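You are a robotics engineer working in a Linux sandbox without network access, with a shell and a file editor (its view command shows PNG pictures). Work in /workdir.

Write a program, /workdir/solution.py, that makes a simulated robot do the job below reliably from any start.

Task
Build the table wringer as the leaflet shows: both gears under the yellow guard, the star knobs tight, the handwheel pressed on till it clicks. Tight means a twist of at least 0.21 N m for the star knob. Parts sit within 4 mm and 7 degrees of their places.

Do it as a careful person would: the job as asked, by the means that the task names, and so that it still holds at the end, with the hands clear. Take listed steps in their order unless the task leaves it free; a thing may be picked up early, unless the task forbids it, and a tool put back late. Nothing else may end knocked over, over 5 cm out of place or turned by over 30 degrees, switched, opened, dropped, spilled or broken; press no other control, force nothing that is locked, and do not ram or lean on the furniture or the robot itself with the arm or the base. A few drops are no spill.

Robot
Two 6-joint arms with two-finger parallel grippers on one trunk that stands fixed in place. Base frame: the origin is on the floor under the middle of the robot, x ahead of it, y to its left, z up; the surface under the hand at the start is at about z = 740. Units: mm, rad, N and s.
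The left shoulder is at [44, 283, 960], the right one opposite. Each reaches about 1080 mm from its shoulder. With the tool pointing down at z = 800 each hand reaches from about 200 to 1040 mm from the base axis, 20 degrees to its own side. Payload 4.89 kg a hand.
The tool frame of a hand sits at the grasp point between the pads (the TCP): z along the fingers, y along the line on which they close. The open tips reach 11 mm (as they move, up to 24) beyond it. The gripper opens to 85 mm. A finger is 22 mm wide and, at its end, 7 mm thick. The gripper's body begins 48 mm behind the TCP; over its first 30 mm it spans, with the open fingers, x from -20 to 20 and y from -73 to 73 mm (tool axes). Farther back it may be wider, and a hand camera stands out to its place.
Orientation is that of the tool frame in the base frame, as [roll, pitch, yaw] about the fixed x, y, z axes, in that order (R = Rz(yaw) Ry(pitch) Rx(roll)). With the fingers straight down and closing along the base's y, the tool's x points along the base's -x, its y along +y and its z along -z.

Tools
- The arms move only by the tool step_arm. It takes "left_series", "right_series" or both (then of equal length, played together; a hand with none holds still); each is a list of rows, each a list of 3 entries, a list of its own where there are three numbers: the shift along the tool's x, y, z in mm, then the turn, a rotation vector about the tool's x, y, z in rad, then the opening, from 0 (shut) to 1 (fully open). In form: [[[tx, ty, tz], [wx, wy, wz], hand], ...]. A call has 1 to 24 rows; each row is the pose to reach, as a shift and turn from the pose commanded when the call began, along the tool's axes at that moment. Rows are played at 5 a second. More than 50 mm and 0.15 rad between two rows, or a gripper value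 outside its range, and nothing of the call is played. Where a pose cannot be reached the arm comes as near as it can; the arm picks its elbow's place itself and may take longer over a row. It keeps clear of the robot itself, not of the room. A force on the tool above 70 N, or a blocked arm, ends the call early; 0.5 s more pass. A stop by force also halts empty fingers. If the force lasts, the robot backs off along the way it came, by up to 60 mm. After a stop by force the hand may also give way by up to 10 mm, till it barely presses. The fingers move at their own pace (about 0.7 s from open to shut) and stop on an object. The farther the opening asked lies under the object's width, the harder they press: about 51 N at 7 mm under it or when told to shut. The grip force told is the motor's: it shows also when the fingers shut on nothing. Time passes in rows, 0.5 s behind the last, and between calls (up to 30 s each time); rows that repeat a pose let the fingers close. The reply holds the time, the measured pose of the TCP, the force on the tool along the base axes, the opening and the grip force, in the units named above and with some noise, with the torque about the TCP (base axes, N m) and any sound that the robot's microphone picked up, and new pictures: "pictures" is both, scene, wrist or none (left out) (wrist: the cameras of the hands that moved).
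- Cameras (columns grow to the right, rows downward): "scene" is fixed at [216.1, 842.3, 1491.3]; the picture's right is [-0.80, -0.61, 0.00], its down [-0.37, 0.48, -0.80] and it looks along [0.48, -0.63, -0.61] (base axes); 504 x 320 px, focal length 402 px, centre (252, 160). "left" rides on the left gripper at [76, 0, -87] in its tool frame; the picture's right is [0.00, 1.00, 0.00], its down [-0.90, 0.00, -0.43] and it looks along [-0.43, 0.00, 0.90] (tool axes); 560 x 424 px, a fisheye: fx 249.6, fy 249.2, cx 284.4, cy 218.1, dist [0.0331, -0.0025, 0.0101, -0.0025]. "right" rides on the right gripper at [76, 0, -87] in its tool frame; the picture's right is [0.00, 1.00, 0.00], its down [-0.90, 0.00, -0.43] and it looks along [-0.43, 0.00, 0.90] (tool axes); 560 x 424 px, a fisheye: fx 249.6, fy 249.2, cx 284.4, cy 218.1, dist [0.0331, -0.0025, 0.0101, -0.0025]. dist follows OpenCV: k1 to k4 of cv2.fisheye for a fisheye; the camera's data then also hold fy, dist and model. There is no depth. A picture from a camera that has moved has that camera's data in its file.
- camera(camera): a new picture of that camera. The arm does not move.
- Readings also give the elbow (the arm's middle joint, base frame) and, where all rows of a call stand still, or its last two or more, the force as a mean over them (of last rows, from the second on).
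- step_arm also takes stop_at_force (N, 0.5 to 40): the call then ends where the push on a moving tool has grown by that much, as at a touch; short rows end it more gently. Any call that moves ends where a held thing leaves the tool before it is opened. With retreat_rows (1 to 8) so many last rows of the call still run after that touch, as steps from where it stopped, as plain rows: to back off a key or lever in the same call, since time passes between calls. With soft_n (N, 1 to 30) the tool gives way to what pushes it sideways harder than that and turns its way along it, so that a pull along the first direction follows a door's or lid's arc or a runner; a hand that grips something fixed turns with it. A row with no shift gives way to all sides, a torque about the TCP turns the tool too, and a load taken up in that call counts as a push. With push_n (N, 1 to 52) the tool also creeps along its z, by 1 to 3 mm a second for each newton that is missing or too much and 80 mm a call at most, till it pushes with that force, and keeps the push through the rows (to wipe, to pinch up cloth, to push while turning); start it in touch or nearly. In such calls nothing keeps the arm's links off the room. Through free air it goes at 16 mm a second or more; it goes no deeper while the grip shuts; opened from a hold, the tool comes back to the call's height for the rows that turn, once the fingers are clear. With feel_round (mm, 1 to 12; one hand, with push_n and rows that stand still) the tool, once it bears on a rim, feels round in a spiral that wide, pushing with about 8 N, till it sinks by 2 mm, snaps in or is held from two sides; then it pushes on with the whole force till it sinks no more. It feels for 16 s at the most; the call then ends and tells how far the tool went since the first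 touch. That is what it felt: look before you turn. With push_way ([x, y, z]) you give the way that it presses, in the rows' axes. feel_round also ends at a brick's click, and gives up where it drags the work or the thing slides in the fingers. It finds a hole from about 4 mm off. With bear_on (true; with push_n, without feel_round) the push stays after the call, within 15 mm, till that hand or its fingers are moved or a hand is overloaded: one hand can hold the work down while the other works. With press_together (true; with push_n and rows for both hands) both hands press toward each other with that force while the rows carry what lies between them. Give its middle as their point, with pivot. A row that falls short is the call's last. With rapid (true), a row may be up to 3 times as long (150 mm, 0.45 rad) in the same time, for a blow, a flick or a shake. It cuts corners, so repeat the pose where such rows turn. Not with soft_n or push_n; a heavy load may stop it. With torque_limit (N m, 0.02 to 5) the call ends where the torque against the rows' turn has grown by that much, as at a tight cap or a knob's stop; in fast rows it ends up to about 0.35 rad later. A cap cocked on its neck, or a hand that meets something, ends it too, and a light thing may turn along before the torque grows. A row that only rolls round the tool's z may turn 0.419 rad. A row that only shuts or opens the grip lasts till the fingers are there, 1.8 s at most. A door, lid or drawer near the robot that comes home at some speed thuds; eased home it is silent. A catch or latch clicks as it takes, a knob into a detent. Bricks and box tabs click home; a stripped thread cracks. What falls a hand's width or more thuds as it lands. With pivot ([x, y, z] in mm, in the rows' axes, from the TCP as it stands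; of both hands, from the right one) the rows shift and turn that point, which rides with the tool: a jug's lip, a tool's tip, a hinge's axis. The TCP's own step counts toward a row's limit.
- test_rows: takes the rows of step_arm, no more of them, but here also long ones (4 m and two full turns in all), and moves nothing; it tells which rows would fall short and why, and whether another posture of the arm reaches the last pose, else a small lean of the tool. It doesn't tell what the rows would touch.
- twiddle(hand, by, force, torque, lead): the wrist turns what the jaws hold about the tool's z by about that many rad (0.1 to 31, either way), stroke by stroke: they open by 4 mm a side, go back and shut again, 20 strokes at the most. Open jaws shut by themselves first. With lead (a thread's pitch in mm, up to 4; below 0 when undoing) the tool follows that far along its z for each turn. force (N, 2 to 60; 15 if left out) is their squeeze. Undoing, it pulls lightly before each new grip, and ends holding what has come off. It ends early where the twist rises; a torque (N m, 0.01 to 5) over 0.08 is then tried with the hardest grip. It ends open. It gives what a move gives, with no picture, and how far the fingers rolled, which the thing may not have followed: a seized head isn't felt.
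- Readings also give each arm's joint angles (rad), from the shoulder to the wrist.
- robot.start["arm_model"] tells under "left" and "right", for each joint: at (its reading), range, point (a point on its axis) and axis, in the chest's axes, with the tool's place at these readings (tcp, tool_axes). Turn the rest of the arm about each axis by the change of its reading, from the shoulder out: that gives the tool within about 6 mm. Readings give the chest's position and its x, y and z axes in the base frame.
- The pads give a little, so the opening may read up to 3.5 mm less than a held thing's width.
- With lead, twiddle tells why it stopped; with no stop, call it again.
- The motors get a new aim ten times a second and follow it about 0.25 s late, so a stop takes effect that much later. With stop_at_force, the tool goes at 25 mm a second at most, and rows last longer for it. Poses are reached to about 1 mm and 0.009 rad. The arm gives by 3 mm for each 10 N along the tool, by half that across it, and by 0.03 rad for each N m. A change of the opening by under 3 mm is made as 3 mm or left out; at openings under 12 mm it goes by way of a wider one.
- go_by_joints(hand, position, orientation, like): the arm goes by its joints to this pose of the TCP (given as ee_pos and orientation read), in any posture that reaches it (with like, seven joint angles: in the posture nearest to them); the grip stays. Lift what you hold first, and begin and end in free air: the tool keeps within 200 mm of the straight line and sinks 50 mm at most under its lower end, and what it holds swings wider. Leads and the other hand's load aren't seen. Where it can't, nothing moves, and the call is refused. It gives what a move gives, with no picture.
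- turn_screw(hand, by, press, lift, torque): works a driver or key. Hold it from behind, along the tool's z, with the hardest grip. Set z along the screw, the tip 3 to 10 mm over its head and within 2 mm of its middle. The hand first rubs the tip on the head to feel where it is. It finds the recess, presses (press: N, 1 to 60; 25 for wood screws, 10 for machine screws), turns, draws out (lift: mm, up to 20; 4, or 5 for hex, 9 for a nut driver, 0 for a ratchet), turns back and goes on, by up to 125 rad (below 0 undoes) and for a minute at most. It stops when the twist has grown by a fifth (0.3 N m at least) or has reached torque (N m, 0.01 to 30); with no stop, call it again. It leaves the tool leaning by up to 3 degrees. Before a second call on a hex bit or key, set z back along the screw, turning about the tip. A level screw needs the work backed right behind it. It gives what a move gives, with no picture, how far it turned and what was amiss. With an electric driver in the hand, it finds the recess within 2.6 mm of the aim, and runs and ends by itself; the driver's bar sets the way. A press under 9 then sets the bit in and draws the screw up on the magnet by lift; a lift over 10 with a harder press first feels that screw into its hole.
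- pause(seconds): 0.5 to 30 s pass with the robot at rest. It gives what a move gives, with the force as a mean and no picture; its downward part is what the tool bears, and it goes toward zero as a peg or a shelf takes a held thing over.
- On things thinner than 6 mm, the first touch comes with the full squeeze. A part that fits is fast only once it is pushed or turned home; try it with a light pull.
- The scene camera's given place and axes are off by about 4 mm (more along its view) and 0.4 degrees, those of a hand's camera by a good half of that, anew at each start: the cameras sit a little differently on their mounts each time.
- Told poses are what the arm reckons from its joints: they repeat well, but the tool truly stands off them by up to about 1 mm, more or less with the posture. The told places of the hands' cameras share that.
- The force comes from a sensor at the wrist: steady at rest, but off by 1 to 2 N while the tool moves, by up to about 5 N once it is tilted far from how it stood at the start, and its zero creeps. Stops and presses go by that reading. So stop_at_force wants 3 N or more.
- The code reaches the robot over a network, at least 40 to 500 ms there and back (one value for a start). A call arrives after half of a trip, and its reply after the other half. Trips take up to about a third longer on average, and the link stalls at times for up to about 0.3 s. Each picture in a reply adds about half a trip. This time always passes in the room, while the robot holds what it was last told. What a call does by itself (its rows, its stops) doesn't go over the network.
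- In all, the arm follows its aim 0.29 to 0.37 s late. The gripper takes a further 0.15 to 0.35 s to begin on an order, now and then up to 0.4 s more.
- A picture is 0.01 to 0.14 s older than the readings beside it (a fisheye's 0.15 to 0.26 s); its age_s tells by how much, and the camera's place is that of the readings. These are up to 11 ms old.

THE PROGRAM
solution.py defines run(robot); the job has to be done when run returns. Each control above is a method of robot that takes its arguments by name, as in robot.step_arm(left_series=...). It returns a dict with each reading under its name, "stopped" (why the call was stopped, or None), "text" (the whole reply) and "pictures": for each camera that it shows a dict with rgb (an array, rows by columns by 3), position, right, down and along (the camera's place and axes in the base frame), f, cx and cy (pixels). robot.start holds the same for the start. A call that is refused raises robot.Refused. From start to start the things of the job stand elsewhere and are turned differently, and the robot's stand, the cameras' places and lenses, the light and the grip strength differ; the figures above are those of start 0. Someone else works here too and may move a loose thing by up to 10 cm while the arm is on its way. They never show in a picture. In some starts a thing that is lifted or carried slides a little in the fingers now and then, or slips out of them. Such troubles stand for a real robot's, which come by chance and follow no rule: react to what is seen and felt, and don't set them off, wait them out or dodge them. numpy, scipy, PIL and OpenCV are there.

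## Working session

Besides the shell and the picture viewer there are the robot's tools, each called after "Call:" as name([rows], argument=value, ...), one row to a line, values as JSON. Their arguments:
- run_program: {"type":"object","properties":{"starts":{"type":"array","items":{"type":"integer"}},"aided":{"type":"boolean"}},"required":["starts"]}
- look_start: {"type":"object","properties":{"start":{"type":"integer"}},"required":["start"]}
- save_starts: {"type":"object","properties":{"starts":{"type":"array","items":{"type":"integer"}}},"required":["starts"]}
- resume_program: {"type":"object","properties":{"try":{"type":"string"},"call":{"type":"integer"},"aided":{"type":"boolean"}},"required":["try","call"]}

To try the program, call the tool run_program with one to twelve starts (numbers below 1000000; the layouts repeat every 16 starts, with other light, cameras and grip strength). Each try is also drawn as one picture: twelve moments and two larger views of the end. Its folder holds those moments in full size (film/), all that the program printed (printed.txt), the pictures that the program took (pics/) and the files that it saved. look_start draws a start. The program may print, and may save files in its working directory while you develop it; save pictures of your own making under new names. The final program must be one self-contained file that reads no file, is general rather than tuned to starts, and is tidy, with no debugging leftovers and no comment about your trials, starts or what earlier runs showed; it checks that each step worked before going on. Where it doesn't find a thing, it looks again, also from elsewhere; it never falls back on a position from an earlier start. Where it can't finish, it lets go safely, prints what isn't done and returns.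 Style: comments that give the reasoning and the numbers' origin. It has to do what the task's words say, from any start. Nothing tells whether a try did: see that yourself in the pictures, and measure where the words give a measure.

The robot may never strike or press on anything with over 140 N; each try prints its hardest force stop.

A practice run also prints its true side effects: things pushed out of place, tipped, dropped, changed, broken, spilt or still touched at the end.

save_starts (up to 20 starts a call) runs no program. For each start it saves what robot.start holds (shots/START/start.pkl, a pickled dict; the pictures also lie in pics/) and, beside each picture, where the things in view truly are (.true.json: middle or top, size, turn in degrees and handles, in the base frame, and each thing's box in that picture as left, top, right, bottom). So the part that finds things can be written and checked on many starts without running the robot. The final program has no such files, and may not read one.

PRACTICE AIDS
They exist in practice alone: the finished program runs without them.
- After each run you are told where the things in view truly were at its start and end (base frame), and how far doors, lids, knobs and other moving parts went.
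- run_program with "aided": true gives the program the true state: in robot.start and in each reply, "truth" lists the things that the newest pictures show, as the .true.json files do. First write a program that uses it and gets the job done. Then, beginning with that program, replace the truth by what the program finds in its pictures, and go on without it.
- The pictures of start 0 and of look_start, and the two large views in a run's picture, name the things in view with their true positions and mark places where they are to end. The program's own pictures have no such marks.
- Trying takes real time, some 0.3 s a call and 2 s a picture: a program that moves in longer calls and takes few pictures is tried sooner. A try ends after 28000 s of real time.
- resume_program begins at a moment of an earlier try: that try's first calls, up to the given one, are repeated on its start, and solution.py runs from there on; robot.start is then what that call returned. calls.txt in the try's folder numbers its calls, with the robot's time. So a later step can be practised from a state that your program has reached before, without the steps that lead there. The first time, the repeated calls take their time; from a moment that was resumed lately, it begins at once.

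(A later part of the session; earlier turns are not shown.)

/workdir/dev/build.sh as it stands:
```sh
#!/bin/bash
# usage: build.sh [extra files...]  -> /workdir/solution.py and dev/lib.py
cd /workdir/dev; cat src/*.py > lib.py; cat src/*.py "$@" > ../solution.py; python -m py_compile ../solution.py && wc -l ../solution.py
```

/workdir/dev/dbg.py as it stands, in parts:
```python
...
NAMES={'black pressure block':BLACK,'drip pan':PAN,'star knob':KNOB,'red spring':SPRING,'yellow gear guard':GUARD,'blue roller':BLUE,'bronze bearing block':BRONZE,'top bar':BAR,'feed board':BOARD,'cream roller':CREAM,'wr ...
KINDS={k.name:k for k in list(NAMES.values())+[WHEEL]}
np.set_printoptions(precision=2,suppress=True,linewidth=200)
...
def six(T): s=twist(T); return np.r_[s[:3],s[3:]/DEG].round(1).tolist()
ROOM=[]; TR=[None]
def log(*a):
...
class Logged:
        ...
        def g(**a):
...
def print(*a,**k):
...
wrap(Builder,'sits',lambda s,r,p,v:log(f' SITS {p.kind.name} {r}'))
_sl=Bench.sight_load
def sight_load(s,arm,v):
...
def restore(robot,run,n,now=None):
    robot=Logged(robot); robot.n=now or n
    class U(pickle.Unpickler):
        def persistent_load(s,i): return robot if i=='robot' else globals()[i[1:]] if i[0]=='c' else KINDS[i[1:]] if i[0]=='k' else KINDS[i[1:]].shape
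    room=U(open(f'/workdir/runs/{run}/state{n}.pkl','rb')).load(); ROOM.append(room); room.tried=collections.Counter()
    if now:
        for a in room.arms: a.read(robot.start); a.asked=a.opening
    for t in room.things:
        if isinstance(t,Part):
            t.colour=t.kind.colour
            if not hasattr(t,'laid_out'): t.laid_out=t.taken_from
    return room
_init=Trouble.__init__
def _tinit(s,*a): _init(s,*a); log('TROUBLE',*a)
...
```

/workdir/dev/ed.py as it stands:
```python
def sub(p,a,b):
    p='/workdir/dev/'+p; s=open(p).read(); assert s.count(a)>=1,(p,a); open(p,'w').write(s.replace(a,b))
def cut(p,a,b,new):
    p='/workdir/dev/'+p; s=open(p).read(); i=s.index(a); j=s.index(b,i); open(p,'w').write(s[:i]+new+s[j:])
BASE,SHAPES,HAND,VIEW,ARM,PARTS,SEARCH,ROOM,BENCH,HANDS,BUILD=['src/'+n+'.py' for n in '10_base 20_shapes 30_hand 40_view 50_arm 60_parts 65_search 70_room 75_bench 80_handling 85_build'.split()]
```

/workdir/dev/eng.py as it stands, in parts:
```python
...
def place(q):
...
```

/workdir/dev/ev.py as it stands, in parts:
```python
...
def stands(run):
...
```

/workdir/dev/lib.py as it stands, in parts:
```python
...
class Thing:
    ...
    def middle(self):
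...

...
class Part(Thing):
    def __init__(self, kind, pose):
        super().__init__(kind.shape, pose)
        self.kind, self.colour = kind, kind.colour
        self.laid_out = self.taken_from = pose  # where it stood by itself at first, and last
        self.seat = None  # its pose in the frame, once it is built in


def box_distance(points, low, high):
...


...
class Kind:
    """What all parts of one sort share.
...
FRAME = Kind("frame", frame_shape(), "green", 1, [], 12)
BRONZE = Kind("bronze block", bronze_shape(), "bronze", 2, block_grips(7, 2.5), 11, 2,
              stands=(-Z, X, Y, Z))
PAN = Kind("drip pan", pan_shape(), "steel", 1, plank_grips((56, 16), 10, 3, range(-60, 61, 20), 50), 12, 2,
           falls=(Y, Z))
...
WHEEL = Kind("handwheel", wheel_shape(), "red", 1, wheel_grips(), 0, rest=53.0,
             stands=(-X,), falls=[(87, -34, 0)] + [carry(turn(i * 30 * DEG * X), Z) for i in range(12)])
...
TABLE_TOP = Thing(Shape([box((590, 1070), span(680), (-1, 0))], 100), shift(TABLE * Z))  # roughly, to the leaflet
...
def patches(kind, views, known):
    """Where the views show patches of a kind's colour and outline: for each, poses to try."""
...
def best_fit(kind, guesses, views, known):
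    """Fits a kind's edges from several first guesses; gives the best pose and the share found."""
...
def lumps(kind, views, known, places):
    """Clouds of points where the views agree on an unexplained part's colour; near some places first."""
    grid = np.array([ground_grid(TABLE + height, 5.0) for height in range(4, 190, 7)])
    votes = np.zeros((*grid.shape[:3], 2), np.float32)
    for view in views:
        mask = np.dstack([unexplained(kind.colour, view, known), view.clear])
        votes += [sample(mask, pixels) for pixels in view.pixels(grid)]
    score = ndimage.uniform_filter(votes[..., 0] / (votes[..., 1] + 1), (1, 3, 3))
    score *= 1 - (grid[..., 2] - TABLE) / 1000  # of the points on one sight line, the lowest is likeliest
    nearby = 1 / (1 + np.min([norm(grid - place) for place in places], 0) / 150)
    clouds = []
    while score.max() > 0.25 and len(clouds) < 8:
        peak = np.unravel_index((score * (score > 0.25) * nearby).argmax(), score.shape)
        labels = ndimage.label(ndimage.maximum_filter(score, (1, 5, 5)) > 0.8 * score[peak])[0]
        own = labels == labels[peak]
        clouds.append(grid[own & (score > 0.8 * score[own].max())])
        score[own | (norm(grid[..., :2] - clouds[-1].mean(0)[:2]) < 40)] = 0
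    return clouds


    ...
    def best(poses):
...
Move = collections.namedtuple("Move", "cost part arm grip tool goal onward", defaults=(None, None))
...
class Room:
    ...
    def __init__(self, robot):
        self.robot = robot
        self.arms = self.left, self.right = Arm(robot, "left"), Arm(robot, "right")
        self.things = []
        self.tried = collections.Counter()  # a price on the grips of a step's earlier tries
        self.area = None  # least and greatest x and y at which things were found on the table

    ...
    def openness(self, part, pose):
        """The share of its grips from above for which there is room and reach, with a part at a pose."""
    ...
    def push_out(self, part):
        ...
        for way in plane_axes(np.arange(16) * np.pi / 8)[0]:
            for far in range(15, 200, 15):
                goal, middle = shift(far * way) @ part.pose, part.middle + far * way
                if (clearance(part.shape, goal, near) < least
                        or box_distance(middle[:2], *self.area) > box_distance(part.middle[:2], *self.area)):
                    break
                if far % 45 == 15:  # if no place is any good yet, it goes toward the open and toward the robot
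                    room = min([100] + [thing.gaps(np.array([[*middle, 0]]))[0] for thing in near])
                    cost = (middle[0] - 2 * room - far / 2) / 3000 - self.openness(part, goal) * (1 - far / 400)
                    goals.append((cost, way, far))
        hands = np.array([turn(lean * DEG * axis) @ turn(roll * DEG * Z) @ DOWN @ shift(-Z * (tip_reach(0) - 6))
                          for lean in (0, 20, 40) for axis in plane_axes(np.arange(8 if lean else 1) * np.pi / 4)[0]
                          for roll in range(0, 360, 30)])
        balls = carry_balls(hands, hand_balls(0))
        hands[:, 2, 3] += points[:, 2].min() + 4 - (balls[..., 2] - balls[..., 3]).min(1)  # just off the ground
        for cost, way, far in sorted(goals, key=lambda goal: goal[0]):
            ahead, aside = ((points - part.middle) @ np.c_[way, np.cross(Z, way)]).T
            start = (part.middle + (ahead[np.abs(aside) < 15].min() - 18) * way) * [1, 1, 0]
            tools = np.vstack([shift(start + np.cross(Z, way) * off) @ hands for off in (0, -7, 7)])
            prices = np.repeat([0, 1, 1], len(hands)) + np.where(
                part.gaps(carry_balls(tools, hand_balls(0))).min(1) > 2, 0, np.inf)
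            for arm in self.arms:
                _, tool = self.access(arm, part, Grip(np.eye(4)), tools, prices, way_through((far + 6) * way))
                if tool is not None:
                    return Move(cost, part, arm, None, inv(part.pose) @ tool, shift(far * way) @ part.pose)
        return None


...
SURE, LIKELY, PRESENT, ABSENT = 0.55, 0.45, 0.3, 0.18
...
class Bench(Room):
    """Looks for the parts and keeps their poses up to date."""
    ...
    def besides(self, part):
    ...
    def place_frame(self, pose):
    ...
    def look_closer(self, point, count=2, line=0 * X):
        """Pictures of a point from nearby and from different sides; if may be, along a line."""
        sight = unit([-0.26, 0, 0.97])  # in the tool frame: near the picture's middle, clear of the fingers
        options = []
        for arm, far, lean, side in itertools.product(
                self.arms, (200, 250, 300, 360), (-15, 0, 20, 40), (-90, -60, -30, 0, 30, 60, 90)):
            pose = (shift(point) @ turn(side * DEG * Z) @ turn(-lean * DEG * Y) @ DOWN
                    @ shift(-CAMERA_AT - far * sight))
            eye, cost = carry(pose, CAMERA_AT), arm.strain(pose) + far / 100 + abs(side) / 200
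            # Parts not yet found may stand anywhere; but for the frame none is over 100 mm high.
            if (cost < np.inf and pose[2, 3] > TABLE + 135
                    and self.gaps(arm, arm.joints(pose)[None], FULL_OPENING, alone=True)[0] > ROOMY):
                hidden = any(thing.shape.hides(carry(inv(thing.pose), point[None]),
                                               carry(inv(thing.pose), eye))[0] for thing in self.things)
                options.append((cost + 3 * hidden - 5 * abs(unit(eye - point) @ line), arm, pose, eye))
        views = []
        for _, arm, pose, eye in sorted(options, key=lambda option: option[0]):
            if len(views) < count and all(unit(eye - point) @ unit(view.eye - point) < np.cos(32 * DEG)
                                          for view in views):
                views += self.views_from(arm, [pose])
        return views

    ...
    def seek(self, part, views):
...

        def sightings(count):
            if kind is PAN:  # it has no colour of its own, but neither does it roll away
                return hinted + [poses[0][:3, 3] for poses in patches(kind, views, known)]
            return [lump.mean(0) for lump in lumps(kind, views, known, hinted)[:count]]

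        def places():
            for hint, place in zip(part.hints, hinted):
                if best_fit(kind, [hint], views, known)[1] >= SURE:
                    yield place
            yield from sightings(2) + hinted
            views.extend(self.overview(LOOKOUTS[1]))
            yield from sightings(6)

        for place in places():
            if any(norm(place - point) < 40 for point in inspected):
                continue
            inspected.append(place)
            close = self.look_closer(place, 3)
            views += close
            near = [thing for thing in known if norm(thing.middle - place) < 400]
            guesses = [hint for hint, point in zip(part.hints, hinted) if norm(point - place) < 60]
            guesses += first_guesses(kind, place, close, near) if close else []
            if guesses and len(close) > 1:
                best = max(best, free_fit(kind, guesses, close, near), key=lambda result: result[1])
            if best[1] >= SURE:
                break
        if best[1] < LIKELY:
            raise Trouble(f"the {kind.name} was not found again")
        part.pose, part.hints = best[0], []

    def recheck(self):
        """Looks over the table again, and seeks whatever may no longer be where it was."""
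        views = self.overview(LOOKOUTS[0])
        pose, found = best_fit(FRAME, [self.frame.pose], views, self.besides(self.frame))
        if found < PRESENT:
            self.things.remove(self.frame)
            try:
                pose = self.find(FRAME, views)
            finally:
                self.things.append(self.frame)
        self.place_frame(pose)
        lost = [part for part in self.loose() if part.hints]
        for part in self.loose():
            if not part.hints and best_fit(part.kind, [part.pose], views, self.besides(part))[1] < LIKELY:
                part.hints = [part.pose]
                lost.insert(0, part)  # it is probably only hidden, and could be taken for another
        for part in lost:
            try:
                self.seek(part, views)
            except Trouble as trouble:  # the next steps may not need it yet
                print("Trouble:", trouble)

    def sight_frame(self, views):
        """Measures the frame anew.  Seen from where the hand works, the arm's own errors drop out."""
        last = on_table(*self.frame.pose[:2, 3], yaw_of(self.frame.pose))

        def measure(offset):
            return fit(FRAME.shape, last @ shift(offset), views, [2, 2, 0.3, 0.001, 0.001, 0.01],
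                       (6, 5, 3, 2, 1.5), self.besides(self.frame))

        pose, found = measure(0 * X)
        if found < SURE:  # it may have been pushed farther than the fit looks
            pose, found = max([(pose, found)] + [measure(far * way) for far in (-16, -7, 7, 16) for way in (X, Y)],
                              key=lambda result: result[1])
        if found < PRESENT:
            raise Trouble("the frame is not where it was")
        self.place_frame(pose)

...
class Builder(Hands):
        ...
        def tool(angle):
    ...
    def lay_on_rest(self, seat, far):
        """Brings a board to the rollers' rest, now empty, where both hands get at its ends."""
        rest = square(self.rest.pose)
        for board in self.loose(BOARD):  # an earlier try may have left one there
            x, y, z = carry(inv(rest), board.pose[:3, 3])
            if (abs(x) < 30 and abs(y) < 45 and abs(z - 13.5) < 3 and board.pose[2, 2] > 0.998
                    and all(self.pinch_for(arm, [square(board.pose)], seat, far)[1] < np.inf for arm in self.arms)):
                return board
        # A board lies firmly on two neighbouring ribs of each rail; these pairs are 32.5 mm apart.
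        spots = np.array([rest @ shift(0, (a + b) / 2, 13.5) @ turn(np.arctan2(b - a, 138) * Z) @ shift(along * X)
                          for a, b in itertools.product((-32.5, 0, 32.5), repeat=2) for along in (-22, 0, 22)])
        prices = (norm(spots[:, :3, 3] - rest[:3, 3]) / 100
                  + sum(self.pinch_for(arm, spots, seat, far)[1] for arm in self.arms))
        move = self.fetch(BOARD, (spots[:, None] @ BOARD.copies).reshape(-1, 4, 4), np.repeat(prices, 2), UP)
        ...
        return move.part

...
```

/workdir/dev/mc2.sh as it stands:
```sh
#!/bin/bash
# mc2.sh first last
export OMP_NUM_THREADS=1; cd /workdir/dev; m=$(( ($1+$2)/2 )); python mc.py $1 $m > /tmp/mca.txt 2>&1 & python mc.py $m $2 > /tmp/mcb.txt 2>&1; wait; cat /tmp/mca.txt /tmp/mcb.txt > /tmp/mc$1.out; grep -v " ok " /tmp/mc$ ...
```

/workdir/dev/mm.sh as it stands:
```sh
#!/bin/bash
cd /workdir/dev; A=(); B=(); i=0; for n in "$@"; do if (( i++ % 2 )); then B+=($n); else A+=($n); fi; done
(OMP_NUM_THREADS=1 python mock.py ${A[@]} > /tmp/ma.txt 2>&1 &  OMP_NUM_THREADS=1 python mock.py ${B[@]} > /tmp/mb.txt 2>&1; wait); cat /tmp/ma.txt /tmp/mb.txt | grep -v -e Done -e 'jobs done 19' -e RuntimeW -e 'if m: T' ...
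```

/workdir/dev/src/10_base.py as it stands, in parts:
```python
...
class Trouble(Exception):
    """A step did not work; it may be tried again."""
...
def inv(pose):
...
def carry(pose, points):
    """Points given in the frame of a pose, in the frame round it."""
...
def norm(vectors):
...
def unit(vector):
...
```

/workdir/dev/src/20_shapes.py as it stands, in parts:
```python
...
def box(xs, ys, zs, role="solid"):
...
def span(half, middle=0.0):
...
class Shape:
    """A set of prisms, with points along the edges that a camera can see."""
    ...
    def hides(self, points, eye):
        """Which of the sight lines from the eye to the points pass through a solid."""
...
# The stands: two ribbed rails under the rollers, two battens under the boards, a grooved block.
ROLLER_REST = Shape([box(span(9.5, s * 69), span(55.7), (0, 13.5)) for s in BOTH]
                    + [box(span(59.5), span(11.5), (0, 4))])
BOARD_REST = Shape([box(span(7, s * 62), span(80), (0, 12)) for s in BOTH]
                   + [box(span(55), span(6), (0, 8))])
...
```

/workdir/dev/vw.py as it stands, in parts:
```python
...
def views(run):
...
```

```bash
cd /workdir/dev; cp -r src src_v040; cat > e.py <<'EOF'
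from ed import *
cut(SHAPES,'ROLLER_REST =','BOARD_REST =','''RIB_TOP = 13.5
ROLLER_REST = Shape([box(span(9.5, s * 69.7), span(55.7), (0, 8.2)) for s in BOTH]
                    + [box(span(9.5, s * 69.7), span(4.7, rib), (8.2, RIB_TOP))
                       for s in BOTH for rib in (-51, -13.3, 13.3, 51)]
                    + [box(span(60.2), span(11.5), (0, 5.5))])
''')
sub(BUILD,'abs(z - 13.5)','abs(z - RIB_TOP)')
sub(BUILD,'(a + b) / 2, 13.5)','(a + b) / 2, RIB_TOP)')
sub(PARTS,'BRONZE = Kind(','REST = Kind("rollers\' rest", ROLLER_REST, "wood", 1, [], 5, 2)\nBRONZE = Kind(')
sub(PARTS,'''        self.seat = None  # its pose in the frame, once it is built in
''','''        self.seat = None  # its pose in the frame, once it is built in
        self.missed_at = []  # places where it was sought in vain
''')
sub(SEARCH,'len(clouds) < 8','len(clouds) < 16')
sub(BENCH,'''                hidden = any(thing.shape.hides(carry(inv(thing.pose), point[None]),
                                               carry(inv(thing.pose), eye))[0] for thing in self.things)
                options.append((cost + 3 * hidden - 5 * abs(unit(eye - point) @ line), arm, pose, eye))
''','''                hidden = np.any([thing.shape.hides(carry(inv(thing.pose), spots), carry(inv(thing.pose), eye))
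                                 for thing in [TABLE_TOP, *self.things]], 0).mean()
                options.append((cost + 4 * hidden - 5 * abs(unit(eye - point) @ line), arm, pose, eye))
''')
sub(BENCH,'''        options = []
        for arm, far, lean''','''        options, spots = [], point + 8 * np.array([0 * X, X, -X, Y, -Y])
        for arm, far, lean''')
cut(BENCH,'        def sightings(count):','        def places():','''        def misses(place):
            return sum(norm(place - point) < 40 for point in part.missed_at)

        def sightings(count):
            if kind is PAN:  # it has no colour of its own, but neither does it roll away
                return hinted + [poses[0][:3, 3] for poses in patches(kind, views, known)]
            # Beyond the known part of the table, the floor and the leaflet have such colours too.
            return sorted((lump.mean(0) for lump in lumps(kind, views, known, hinted)),
                          key=lambda place: misses(place) + 1.5 * (box_distance(place[:2], *self.area) > 40))[:count]

''')
sub(BENCH,'close = self.look_closer(place, 3)','close = self.look_closer(place, 3 + misses(place))')
sub(BENCH,'''            raise Trouble(f"the {kind.name} was not found again")
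        part.pose, part.hints = best[0], []
''','''            part.missed_at += inspected
            raise Trouble(f"the {kind.name} was not found again")
        part.pose, part.hints, part.missed_at = best[0], [], []
''')
sub(BENCH,'''        self.place_frame(pose)
        lost = [''','''        self.place_frame(pose)
        self.sight_rest(views)
        lost = [''')
sub(BENCH,'''    def sight_frame(self, views):''','''    def sight_rest(self, views):
        """The rollers' rest is light, and the boards need it later; a falling part can shove it."""
        known = [thing for thing in self.besides(self.rest) if not thing.hints]
        pose, found = best_fit(REST, [self.rest.pose], views, known)
        if found < SURE:
            pose, found = max([(pose, found)] + [best_fit(REST, guesses, views, known)
                                                 for guesses in patches(REST, views, known)
                                                 if norm(guesses[0][:3, 3] - pose[:3, 3]) < 120],
                              key=lambda result: result[1])
        if found >= LIKELY:
            self.rest.pose = pose

    def sight_frame(self, views):''')
sub(ROOM,'''                    cost = (middle[0] - 2 * room - far / 2) / 3000 - self.openness(part, goal) * (1 - far / 400)
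                    goals.append((cost, way, far))''','''                    cost = (middle[0] - 2 * room - far / 2) / 3000 - self.openness(part, goal) * (1 - far / 400)
                    goals.append((cost + self.tried[tuple(way)], way, far))''')
sub(ROOM,'''                if tool is not None:
                    return Move(cost, part, arm, None''','''                if tool is not None:
                    self.tried[tuple(way)] += 0.03
                    return Move(cost, part, arm, None''')
sub(ROOM,"# a price on the grips of a step's earlier tries","# a price on the grips and pushes of a step's earlier tries")
sub('dbg.py',"    for t in room.things:\n        if isinstance(t,Part):\n","    for t in room.things:\n        if not hasattr(t.shape,'radius'): t.shape.radius=norm(t.shape.size)/2\n        if t is room.rest: t.shape=ROLLER_REST\n        if isinstance(t,Part):\n            if not hasattr(t,'missed_at'): t.missed_at=[]\n")
sub('dbg.py',"list(NAMES.values())+[WHEEL]}","list(NAMES.values())+[WHEEL,REST]}")
sub('dbg.py',"_sl=Bench.sight_load","""_sr=Bench.sight_rest
def sight_rest(s,v):
    P=s.rest.pose; _sr(s,v); log(' REST',six(inv(P)@s.rest.pose))
Bench.sight_rest=sight_rest
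_sl=Bench.sight_load""")
EOF
python e.py && ./build.sh dbg.py && cat > t.py <<'EOF'
from lu import *
for run in sorted(glob.glob('/workdir/runs/040*')):
    run=run.split('/')[-1]; V=views(run); st=stands(run); rest=st[0]; P0=rest.pose; last=None
    for i in range(16,len(V)-3):
        if norm(V[i].tool[:3,3]-[830,480,1030])<6 and norm(V[i+3].tool[:3,3]-[790,-170,1030])<6:
            vs=V[i:i+4]
            key=np.round([P[:3,3]/30 for n,P in V[i].log['things']]).tobytes()
            if key==last: continue
            last=key
            known=[Part(KINDS[n],P) for (n,P),l in zip(vs[0].log['things'],vs[0].log['lost']) if not l]+st[1:]
            t0=time.time(); P,f=best_fit(REST,[rest.pose],vs,known); f0=f
            R=[best_fit(REST,g,vs,known) for g in patches(REST,vs,known) if norm(g[0][:3,3]-P[:3,3])<120]
            if f<SURE: P,f=max([(P,f)]+R,key=lambda r:r[1])
            if f>=LIKELY: rest.pose=P
            print(run[-2:],vs[0].call,'%.2f %.2f'%(f0,f),np.array(six(inv(P0)@P))[[0,1,5]],[(round(r[1],2),*np.array(six(inv(P0)@r[0]))[[0,1,5]].round().tolist()) for r in R],'%.1fs'%(time.time()-t0),flush=True)
EOF
python t.py 2>&1 | sed 's/np.float64//g' | cut -c1-170
```

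```text
2770 ../solution.py
64 98 0.63 0.63 [-0.4  1.5  0.6] [((0.63), -0.0, 2.0, -179.0)] 0.7s
64 175 0.63 0.63 [-0.4  1.2  0.3] [((0.63), -0.0, 1.0, -180.0)] 0.7s
64 242 0.51 0.51 [-0.2  4.3  0.2] [((0.44), 20.0, 4.0, -179.0)] 0.8s
64 330 0.87 0.87 [-0.3  3.5 -0.1] [((0.87), -0.0, 4.0, 180.0)] 0.8s
64 388 0.87 0.87 [-0.4  3.5  0. ] [((0.87), -0.0, 4.0, -180.0)] 0.8s
64 485 0.88 0.88 [-0.1  3.4 -0. ] [((0.88), -0.0, 3.0, 180.0)] 0.8s
65 82 0.66 0.66 [ 0.3  0.2 -0.1] [((0.66), 0.0, 0.0, 180.0), ((0.24), -23.0, -59.0, 85.0), ((0.33), -20.0, 48.0, 90.0)] 1.8s
65 107 0.44 0.62 [  0.1   0.2 180. ] [((0.62), 0.0, 0.0, 180.0), ((0.22), -22.0, -59.0, 84.0), ((0.4), -22.0, 48.0, 90.0)] 1.7s
65 151 0.49 0.69 [   0.2    0.1 -179.9] [((0.69), 0.0, 0.0, -180.0)] 0.9s
65 216 0.69 0.69 [  0.4   0.3 179.9] [((0.69), 0.0, 0.0, 180.0)] 0.9s
65 297 0.82 0.82 [ -0.    1.7 180. ] [((0.82), 0.0, 2.0, 180.0)] 1.1s
65 347 0.91 0.91 [  0.3   2.  180. ] [((0.91), 0.0, 2.0, 180.0)] 1.2s
65 378 0.87 0.87 [  0.3   2.2 179.9] [((0.87), 0.0, 2.0, 180.0)] 1.3s
65 500 0.88 0.88 [   0.6    2.  -180. ] [((0.88), 1.0, 2.0, -180.0)] 1.2s
67 84 0.60 0.60 [0.2 1.9 0.4] [((0.6), 0.0, 2.0, -180.0)] 0.8s
67 192 0.58 0.58 [0.4 2.  0.4] [((0.57), 0.0, 2.0, -180.0)] 0.8s
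67 369 0.64 0.64 [0.5 2.  0.4] [((0.51), 1.0, -1.0, -176.0)] 0.8s
67 435 0.59 0.59 [0.4 2.  0.5] [((0.51), 1.0, -1.0, -176.0)] 0.8s
67 485 0.79 0.79 [0.6 0.7 0.1] [((0.79), 1.0, 1.0, -180.0)] 0.8s
67 531 0.90 0.90 [0.8 0.4 0.1] [((0.91), 1.0, 0.0, -180.0)] 0.9s
67 593 0.90 0.90 [0.3 0.3 0.2] [((0.9), 0.0, 0.0, -180.0)] 1.0s
67 716 0.20 0.65 [  12.7  -61.9 -162.8] [((0.65), 13.0, -62.0, -163.0)] 0.9s
67 874 0.84 0.84 [  12.8  -61.8 -162.7] [((0.84), 13.0, -62.0, -163.0), ((0.38), -6.0, 20.0, -171.0)] 1.5s
67 1003 0.85 0.85 [   9.4  -62.9 -163.3] [((0.85), 9.0, -63.0, -163.0), ((0.4), -6.0, 18.0, -175.0), ((0.34), 60.0, 5.0, 108.0)] 2.0s
68 82 0.71 0.71 [0.7 0.7 0.2] [((0.7), 1.0, 1.0, -180.0)] 0.8s
68 114 0.65 0.65 [0.2 0.9 0.1] [((0.66), 0.0, 1.0, -180.0)] 0.8s
68 160 0.66 0.66 [0.4 0.7 0.2] [((0.66), 0.0, 1.0, -180.0)] 0.8s
68 239 0.71 0.71 [0.6 0.6 0.2] [((0.72), 1.0, 1.0, -180.0)] 0.8s
68 321 0.85 0.85 [0.2 0.3 0.1] [((0.85), 0.0, 0.0, -180.0)] 1.0s
68 433 0.86 0.86 [0.3 0.  0.1] [((0.86), 0.0, 0.0, -180.0)] 1.0s
69 55 0.70 0.70 [1.2 0.7 0.3] [((0.7), 1.0, 1.0, -180.0), ((0.25), 15.0, 50.0, -90.0), ((0.29), 22.0, -91.0, -85.0)] 1.7s
69 108 0.71 0.71 [0.8 0.8 0.5] [((0.7), 1.0, 1.0, -180.0), ((0.16), -24.0, 90.0, -89.0), ((0.23), -24.0, -91.0, -89.0)] 1.8s
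69 133 0.71 0.71 [0.6 1.1 0.3] [((0.71), 1.0, 1.0, -180.0), ((0.16), -24.0, 91.0, -90.0), ((0.19), -14.0, -71.0, -89.0)] 1.7s
69 199 0.66 0.66 [0.7 0.6 0.4] [((0.66), 1.0, 1.0, -180.0), ((0.43), -23.0, 90.0, -90.0), ((0.21), -16.0, -49.0, -90.0), ((0.66), 1.0, 1.0, -180.0)] 2.1s
69 256 0.66 0.66 [0.8 0.7 0.2] [((0.66), 1.0, 1.0, -180.0), ((0.22), -18.0, -80.0, -82.0), ((0.44), -24.0, 90.0, -89.0), ((0.66), 1.0, 1.0, -180.0)] 2.1s
69 312 0.65 0.65 [1.  0.8 0.1] [((0.65), 1.0, 1.0, -180.0), ((0.44), -23.0, 91.0, -90.0), ((0.21), -20.0, -49.0, -90.0), ((0.65), 1.0, 1.0, -180.0), ((0.65), 1.0, 1.0, -1
69 520 0.63 0.63 [ 0.3 -2.  -0.8] [((0.63), 0.0, -2.0, 179.0), ((0.26), 20.0, -92.0, -83.0), ((0.29), 20.0, 87.0, -91.0)] 1.6s
69 579 0.35 0.41 [  -0.3   -7.6 -176.7] [((0.41), -0.0, -8.0, -177.0)] 1.0s
69 672 0.67 0.67 [-1.5 -8.1  0.3] [((0.66), -2.0, -8.0, -180.0)] 1.1s
69 702 0.45 0.69 [   7.8   -0.2 -174.6] [((0.69), 8.0, -0.0, -175.0)] 1.1s
69 764 0.89 0.89 [   7.4   -0.2 -174.6] [((0.89), 7.0, -0.0, -175.0)] 1.2s
69 810 0.89 0.89 [   7.7   -0.2 -174.6] [((0.89), 8.0, -0.0, -175.0)] 1.1s
69 875 0.84 0.84 [   7.2   -0.3 -174.5] [((0.84), 7.0, -0.0, -174.0)] 1.2s
69 947 0.75 0.75 [   6.5   -0.4 -174.5] [((0.76), 6.0, -0.0, -174.0)] 1.2s
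69 1027 0.83 0.83 [   7.8   -0.6 -174.6] [((0.83), 8.0, -1.0, -175.0)] 1.2s
69 1072 0.81 0.81 [   7.9   -0.4 -174.5] [((0.81), 8.0, -0.0, -174.0)] 1.2s
69 1240 0.88 0.88 [   7.7    0.  -174.6] [((0.88), 8.0, 0.0, -175.0)] 1.2s
69 1362 0.87 0.87 [   7.7   -0.2 -174.5] [((0.87), 8.0, -0.0, -174.0)] 1.3s
69 1428 0.88 0.88 [   7.3    0.  -174.3] [((0.88), 7.0, 0.0, -174.0)] 1.3s
69 1493 0.87 0.87 [   6.5    0.4 -174.1] [((0.87), 6.0, 0.0, -174.0)] 1.3s
70 55 0.72 0.72 [-0.3  0.7 -0.1] [((0.73), -0.0, 1.0, 180.0), ((0.26), 16.0, -80.0, 82.0), ((0.3), 22.0, 91.0, 90.0), ((0.72), -0.0, 1.0, 180.0)] 1.8s
70 115 0.66 0.66 [-0.5  0.8 -0.1] [((0.66), -0.0, 1.0, -180.0), ((0.23), 17.0, -82.0, 83.0), ((0.4), 17.0, 95.0, 94.0)] 1.4s
70 161 0.70 0.70 [-0.6  0.3 -0. ] [((0.7), -1.0, 0.0, 180.0), ((0.54), 13.0, 91.0, 90.0), ((0.24), 17.0, -83.0, 84.0), ((0.7), -1.0, 0.0, 180.0)] 1.8s
70 225 0.63 0.63 [ 0.1  7.5 -7.4] [((0.64), 0.0, 8.0, 173.0)] 0.9s
70 302 0.88 0.88 [ 0.8  7.4 -7.4] [((0.88), 1.0, 7.0, 173.0)] 0.9s
70 346 0.91 0.91 [ 0.5  7.3 -7.4] [((0.91), 0.0, 7.0, 173.0)] 1.0s
70 398 0.86 0.86 [ 0.3  7.3 -7.4] [((0.86), 0.0, 7.0, 173.0)] 1.0s
70 471 0.23 0.84 [   3.5  -27.2 -168.1] [((0.84), 4.0, -27.0, -168.0)] 0.9s
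70 516 0.92 0.92 [   4.3  -28.1 -167.5] [((0.92), 4.0, -28.0, -168.0)] 0.8s
70 778 0.48 0.48 [   2.8  -27.4 -167.7] [((0.48), 3.0, -27.0, -168.0), ((0.31), 13.0, -38.0, -177.0)] 1.2s
70 847 0.48 0.48 [   4.3  -27.  -167.9] [((0.47), 4.0, -27.0, -168.0)] 0.9s
```

```bash
cd /workdir/dev; (nohup ./mm.sh 0 1 2 3 4 5 6 7 8 9 10 11 12 13 14 15 > /tmp/mm.out 2>&1 &) ; sleep 500; cat /tmp/mm.out | cut -c1-260
```

```text
0  STATION [873.4, 24.2, -100.0] -> [830.0, 25.0, -90.0] clear [] 34s t=500.6
     bron:l4.0/50d20 bron:l4.0/20d66 drip:l2.0/10 crea:l0.1/7 blue:l0.0/8 blac:l1.2/10 blac:r1.2/10 spri:l1.6/10 spri:l2.0/20 guar:l1.0/30 top :l0.9/10 knob:l1.8/0 knob:r1.8/0 boar:r2.8/20 boar:r2.5/20 hand:r1.6/50
2  STATION [861.3, -60.1, 85.0] -> [840.0, 50.0, 90.0] clear [] 52s t=545.6
     bron:l4.4/30d66 bron:l4.2/0d66 drip:l2.6/10 crea:l0.8/22 blue:l0.1/8 blac:r1.2/20 blac:r2.1/30 spri:r1.7/0 spri:l1.6/10 guar:r1.6/30 top :l0.8/10 knob:l2.3/10 knob:l1.8/0 boar:r5.1/20 boar:r3.2/10 hand:r2.2/50
4  STATION [892.7, 16.2, -99.0] -> [860.0, 50.0, -90.0] clear [] 35s t=512.6
     bron:l4.0/10d66 bron:l4.1/20d66 drip:l2.7/10 crea:l0.1/7 blue:l0.0/8 blac:r2.0/40 blac:r1.2/10 spri:l1.6/10 spri:r2.0/20 guar:l0.5/20 top :l0.9/20 knob:l1.8/0 knob:l2.5/20 boar:r3.2/20 boar:r2.4/20 hand:r1.6/50
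6  STATION [931.4, -8.6, -77.0] -> [850.0, 75.0, -77.0] clear [] 34s t=495.8
     bron:l4.0/10d66 bron:l4.3/20d66 drip:l2.0/10 crea:l0.1/8 blue:l0.0/8 blac:r1.5/30 blac:r1.2/20 spri:l1.6/10 spri:l3.6/20 guar:l0.5/20 top :l0.8/10 knob:l1.8/0 knob:l2.4/20 boar:r4.7/20 boar:r2.3/10 hand:r1.6/50
8  STATION [961.3, -139.9, -85.0] -> [910.0, 25.0, -85.0] clear ['star knob'] 40s t=585.6
     knob:l1.4/20 bron:l4.1/10d66 bron:l5.5/10d-36 bron:r4.1/20d66 drip:l6.1/10 drip:l3.3/20 crea:l0.1/23 blue:l0.5/15 blac:r2.0/40 blac:r1.2/20 spri:l1.6/10 spri:l3.5/30 guar:l0.8/20 top :l1.2/30 knob:l2.4/20 knob:r3.0/30 boar:r5.1/10 boar:r2.1/10 hand:r1.6/5
10  STATION [882.1, -91.7, -78.0] -> [830.0, 0.0, -90.0] clear [] 39s t=546.4
     bron:l4.0/10d66 bron:l4.7/30d66 drip:l2.0/10 crea:l0.1/8 blue:l0.2/8 blac:r1.3/20 blac:r1.7/30 spri:l1.6/10 spri:r2.0/20 guar:l1.2/10 guar:l0.5/20 top :l0.8/10 knob:l1.8/0 knob:l2.7/20 boar:r2.2/10 boar:r2.1/10 hand:r1.6/50
12  STATION [890.8, -124.9, -83.0] -> [860.0, 0.0, -83.0] clear ['bronze block'] 40s t=546.8
     bron:l1.8/20d-36 bron:l4.0/10d66 bron:l5.4/20d-36 bron:l4.0/50d20 drip:l2.8/10 crea:l0.2/15 blue:l0.3/8 blac:l1.2/10 blac:r1.2/10 spri:l1.6/10 spri:r2.0/20 guar:l2.7/50 top :l0.8/20 knob:l1.9/0 knob:r1.8/0 boar:r3.1/10 boar:r2.1/10 hand:r1.6/50
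14  STATION [865.9, -50.1, 98.0] -> [840.0, -25.0, 90.0] clear [] 50s t=584.8
     bron:l4.3/30d66 bron:l4.2/10d66 drip:l2.0/10 crea:r0.3/8 blue:r0.3/8 blac:r1.2/20 blac:r1.7/20 spri:r1.7/0 spri:l1.6/10 guar:l1.4/0 guar:r1.0/10 top :l0.9/20 knob:r1.9/10 knob:l1.9/10 boar:r2.3/10 boar:r2.1/10 hand:r2.1/50
1  STATION [948.6, 72.1, -84.0] -> [910.0, 75.0, -84.0] clear ['guard'] 42s t=556.0
     guar:l0.4/0 bron:l4.0/50d20 bron:l4.0/50d20 drip:l2.6/10 crea:l0.6/15 blue:l0.8/15 blac:r2.6/50 blac:r1.3/20 spri:l1.6/10 spri:l2.7/30 guar:l0.8/20 top :l1.1/20 knob:l2.0/10 knob:l3.5/20 knob:r2.5/20 boar:r4.9/20 boar:r2.5/30 hand:r1.6/50
3  STATION [918.6, -8.3, -107.0] -> [850.0, 0.0, -90.0] clear [] 35s t=533.4
     bron:r4.0/50d20 bron:r4.2/0d66 drip:l3.1/20 drip:l2.4/10 crea:l0.3/15 blue:l0.1/8 blac:r1.7/30 blac:r1.4/10 spri:l1.6/10 spri:l2.3/20 guar:l0.6/20 top :l0.9/20 knob:l1.9/10 knob:l3.3/30 boar:r5.6/20 boar:r3.7/10 hand:r1.6/50
     GAP right 3.9 [632.7, -142.2, 774.1, 37.3, 160.3, 50.5]
     GAP right 3.9 [632.7, -142.2, 774.1, 37.3, 160.3, 50.5]
     GAP right 3.9 [632.7, -142.2, 774.1, 37.3, 160.3, 50.5]
     GAP right 3.9 [632.7, -142.2, 774.1, 37.3, 160.3, 50.5]
5  STATION [986.7, -80.8, -99.0] -> [910.0, 75.0, -90.0] clear ['black block', 'bronze block', 'drip pan', 'spring', 'spring'] 41s t=617.2
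     drip:l2.7/10 blac:r0.2/10 bron:l1.9/20d-36 spri:l1.2/20 spri:l1.3/20 bron:l4.0/50d20 bron:l4.3/30d66 drip:l3.5/10 crea:l0.1/15 blue:l0.4/15 blac:l1.5/30 blac:r1.6/20 spri:l1.6/10 spri:r2.0/20 guar:l0.9/20 top :l1.2/30 knob:l2.2/10 knob:l3.2/30 boar:r5.6/1
7  STATION [867.8, -40.0, 87.0] -> [860.0, 25.0, 90.0] clear [] 52s t=578.0
     bron:l4.0/50d20 bron:l4.0/10d66 drip:l2.0/10 crea:l0.2/15 blue:l0.6/8 blac:r1.2/20 blac:l1.4/10 spri:r1.8/0 spri:l1.6/10 guar:l2.8/30 guar:r1.0/10 top :l0.9/20 knob:r2.9/30 knob:l1.9/10 boar:r3.0/20 boar:r2.4/20 hand:r2.1/50
9  STATION [854.0, -122.0, -94.0] -> [840.0, -50.0, -90.0] clear ['bronze block'] 43s t=566.8
     bron:l1.6/20d-36 bron:l4.0/50d20 bron:l5.0/20d-36 bron:r4.0/50d20 drip:l2.3/10 crea:l0.1/15 blue:r0.0/8 blac:r1.2/20 blac:r1.2/10 spri:l1.6/10 spri:r2.6/30 guar:l0.6/20 top :l0.9/20 knob:l1.9/10 knob:r1.8/0 boar:r2.3/10 boar:r2.1/20 hand:r1.6/50
11  STATION [903.4, 67.4, -104.0] -> [870.0, 75.0, -90.0] clear [] 33s t=524.8
     bron:l4.0/50d20 bron:l4.0/50d20 drip:l1.9/10 crea:l0.3/7 blue:l0.3/8 blac:l1.2/10 blac:r1.2/20 spri:l1.6/10 spri:l2.0/20 guar:l1.6/30 guar:l0.5/20 top :l0.9/20 knob:l1.9/0 knob:l2.4/20 boar:r3.1/10 boar:r2.1/10 hand:r1.6/50
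13  STATION [851.8, -39.0, -87.0] -> [820.0, 0.0, -90.0] clear [] 37s t=534.8
     bron:l4.0/10d66 bron:r6.8/40d-36 bron:r4.2/0d66 drip:l2.4/0 crea:l0.2/7 blue:r0.2/8 blac:r1.2/20 blac:r1.2/10 spri:l1.6/10 spri:r1.6/0 guar:l0.5/20 top :l0.8/10 knob:l1.8/0 knob:r2.3/20 boar:r2.1/10 boar:r2.1/10 hand:r1.6/50
15  STATION [847.7, -3.0, -91.0] -> [847.7, -3.0, -91.0] clear [] 38s t=538.8
     bron:l4.5/20d66 bron:l9.0/42d-36 bron:r4.1/20d66 drip:l2.0/10 crea:l0.1/15 blue:r0.1/15 blac:l1.1/10 blac:r1.1/10 spri:l1.6/10 spri:l2.3/20 guar:l1.7/20 guar:l0.8/20 top :l0.9/20 knob:l1.9/10 knob:l3.3/30 boar:r2.5/20 boar:r2.4/10 hand:r1.6/50
```

```bash
cd /workdir/dev; (nohup ./mc2.sh 1000 1080 > /tmp/mc_a.out 2>&1 &) ; sleep 5
```

```text
(no output)
```

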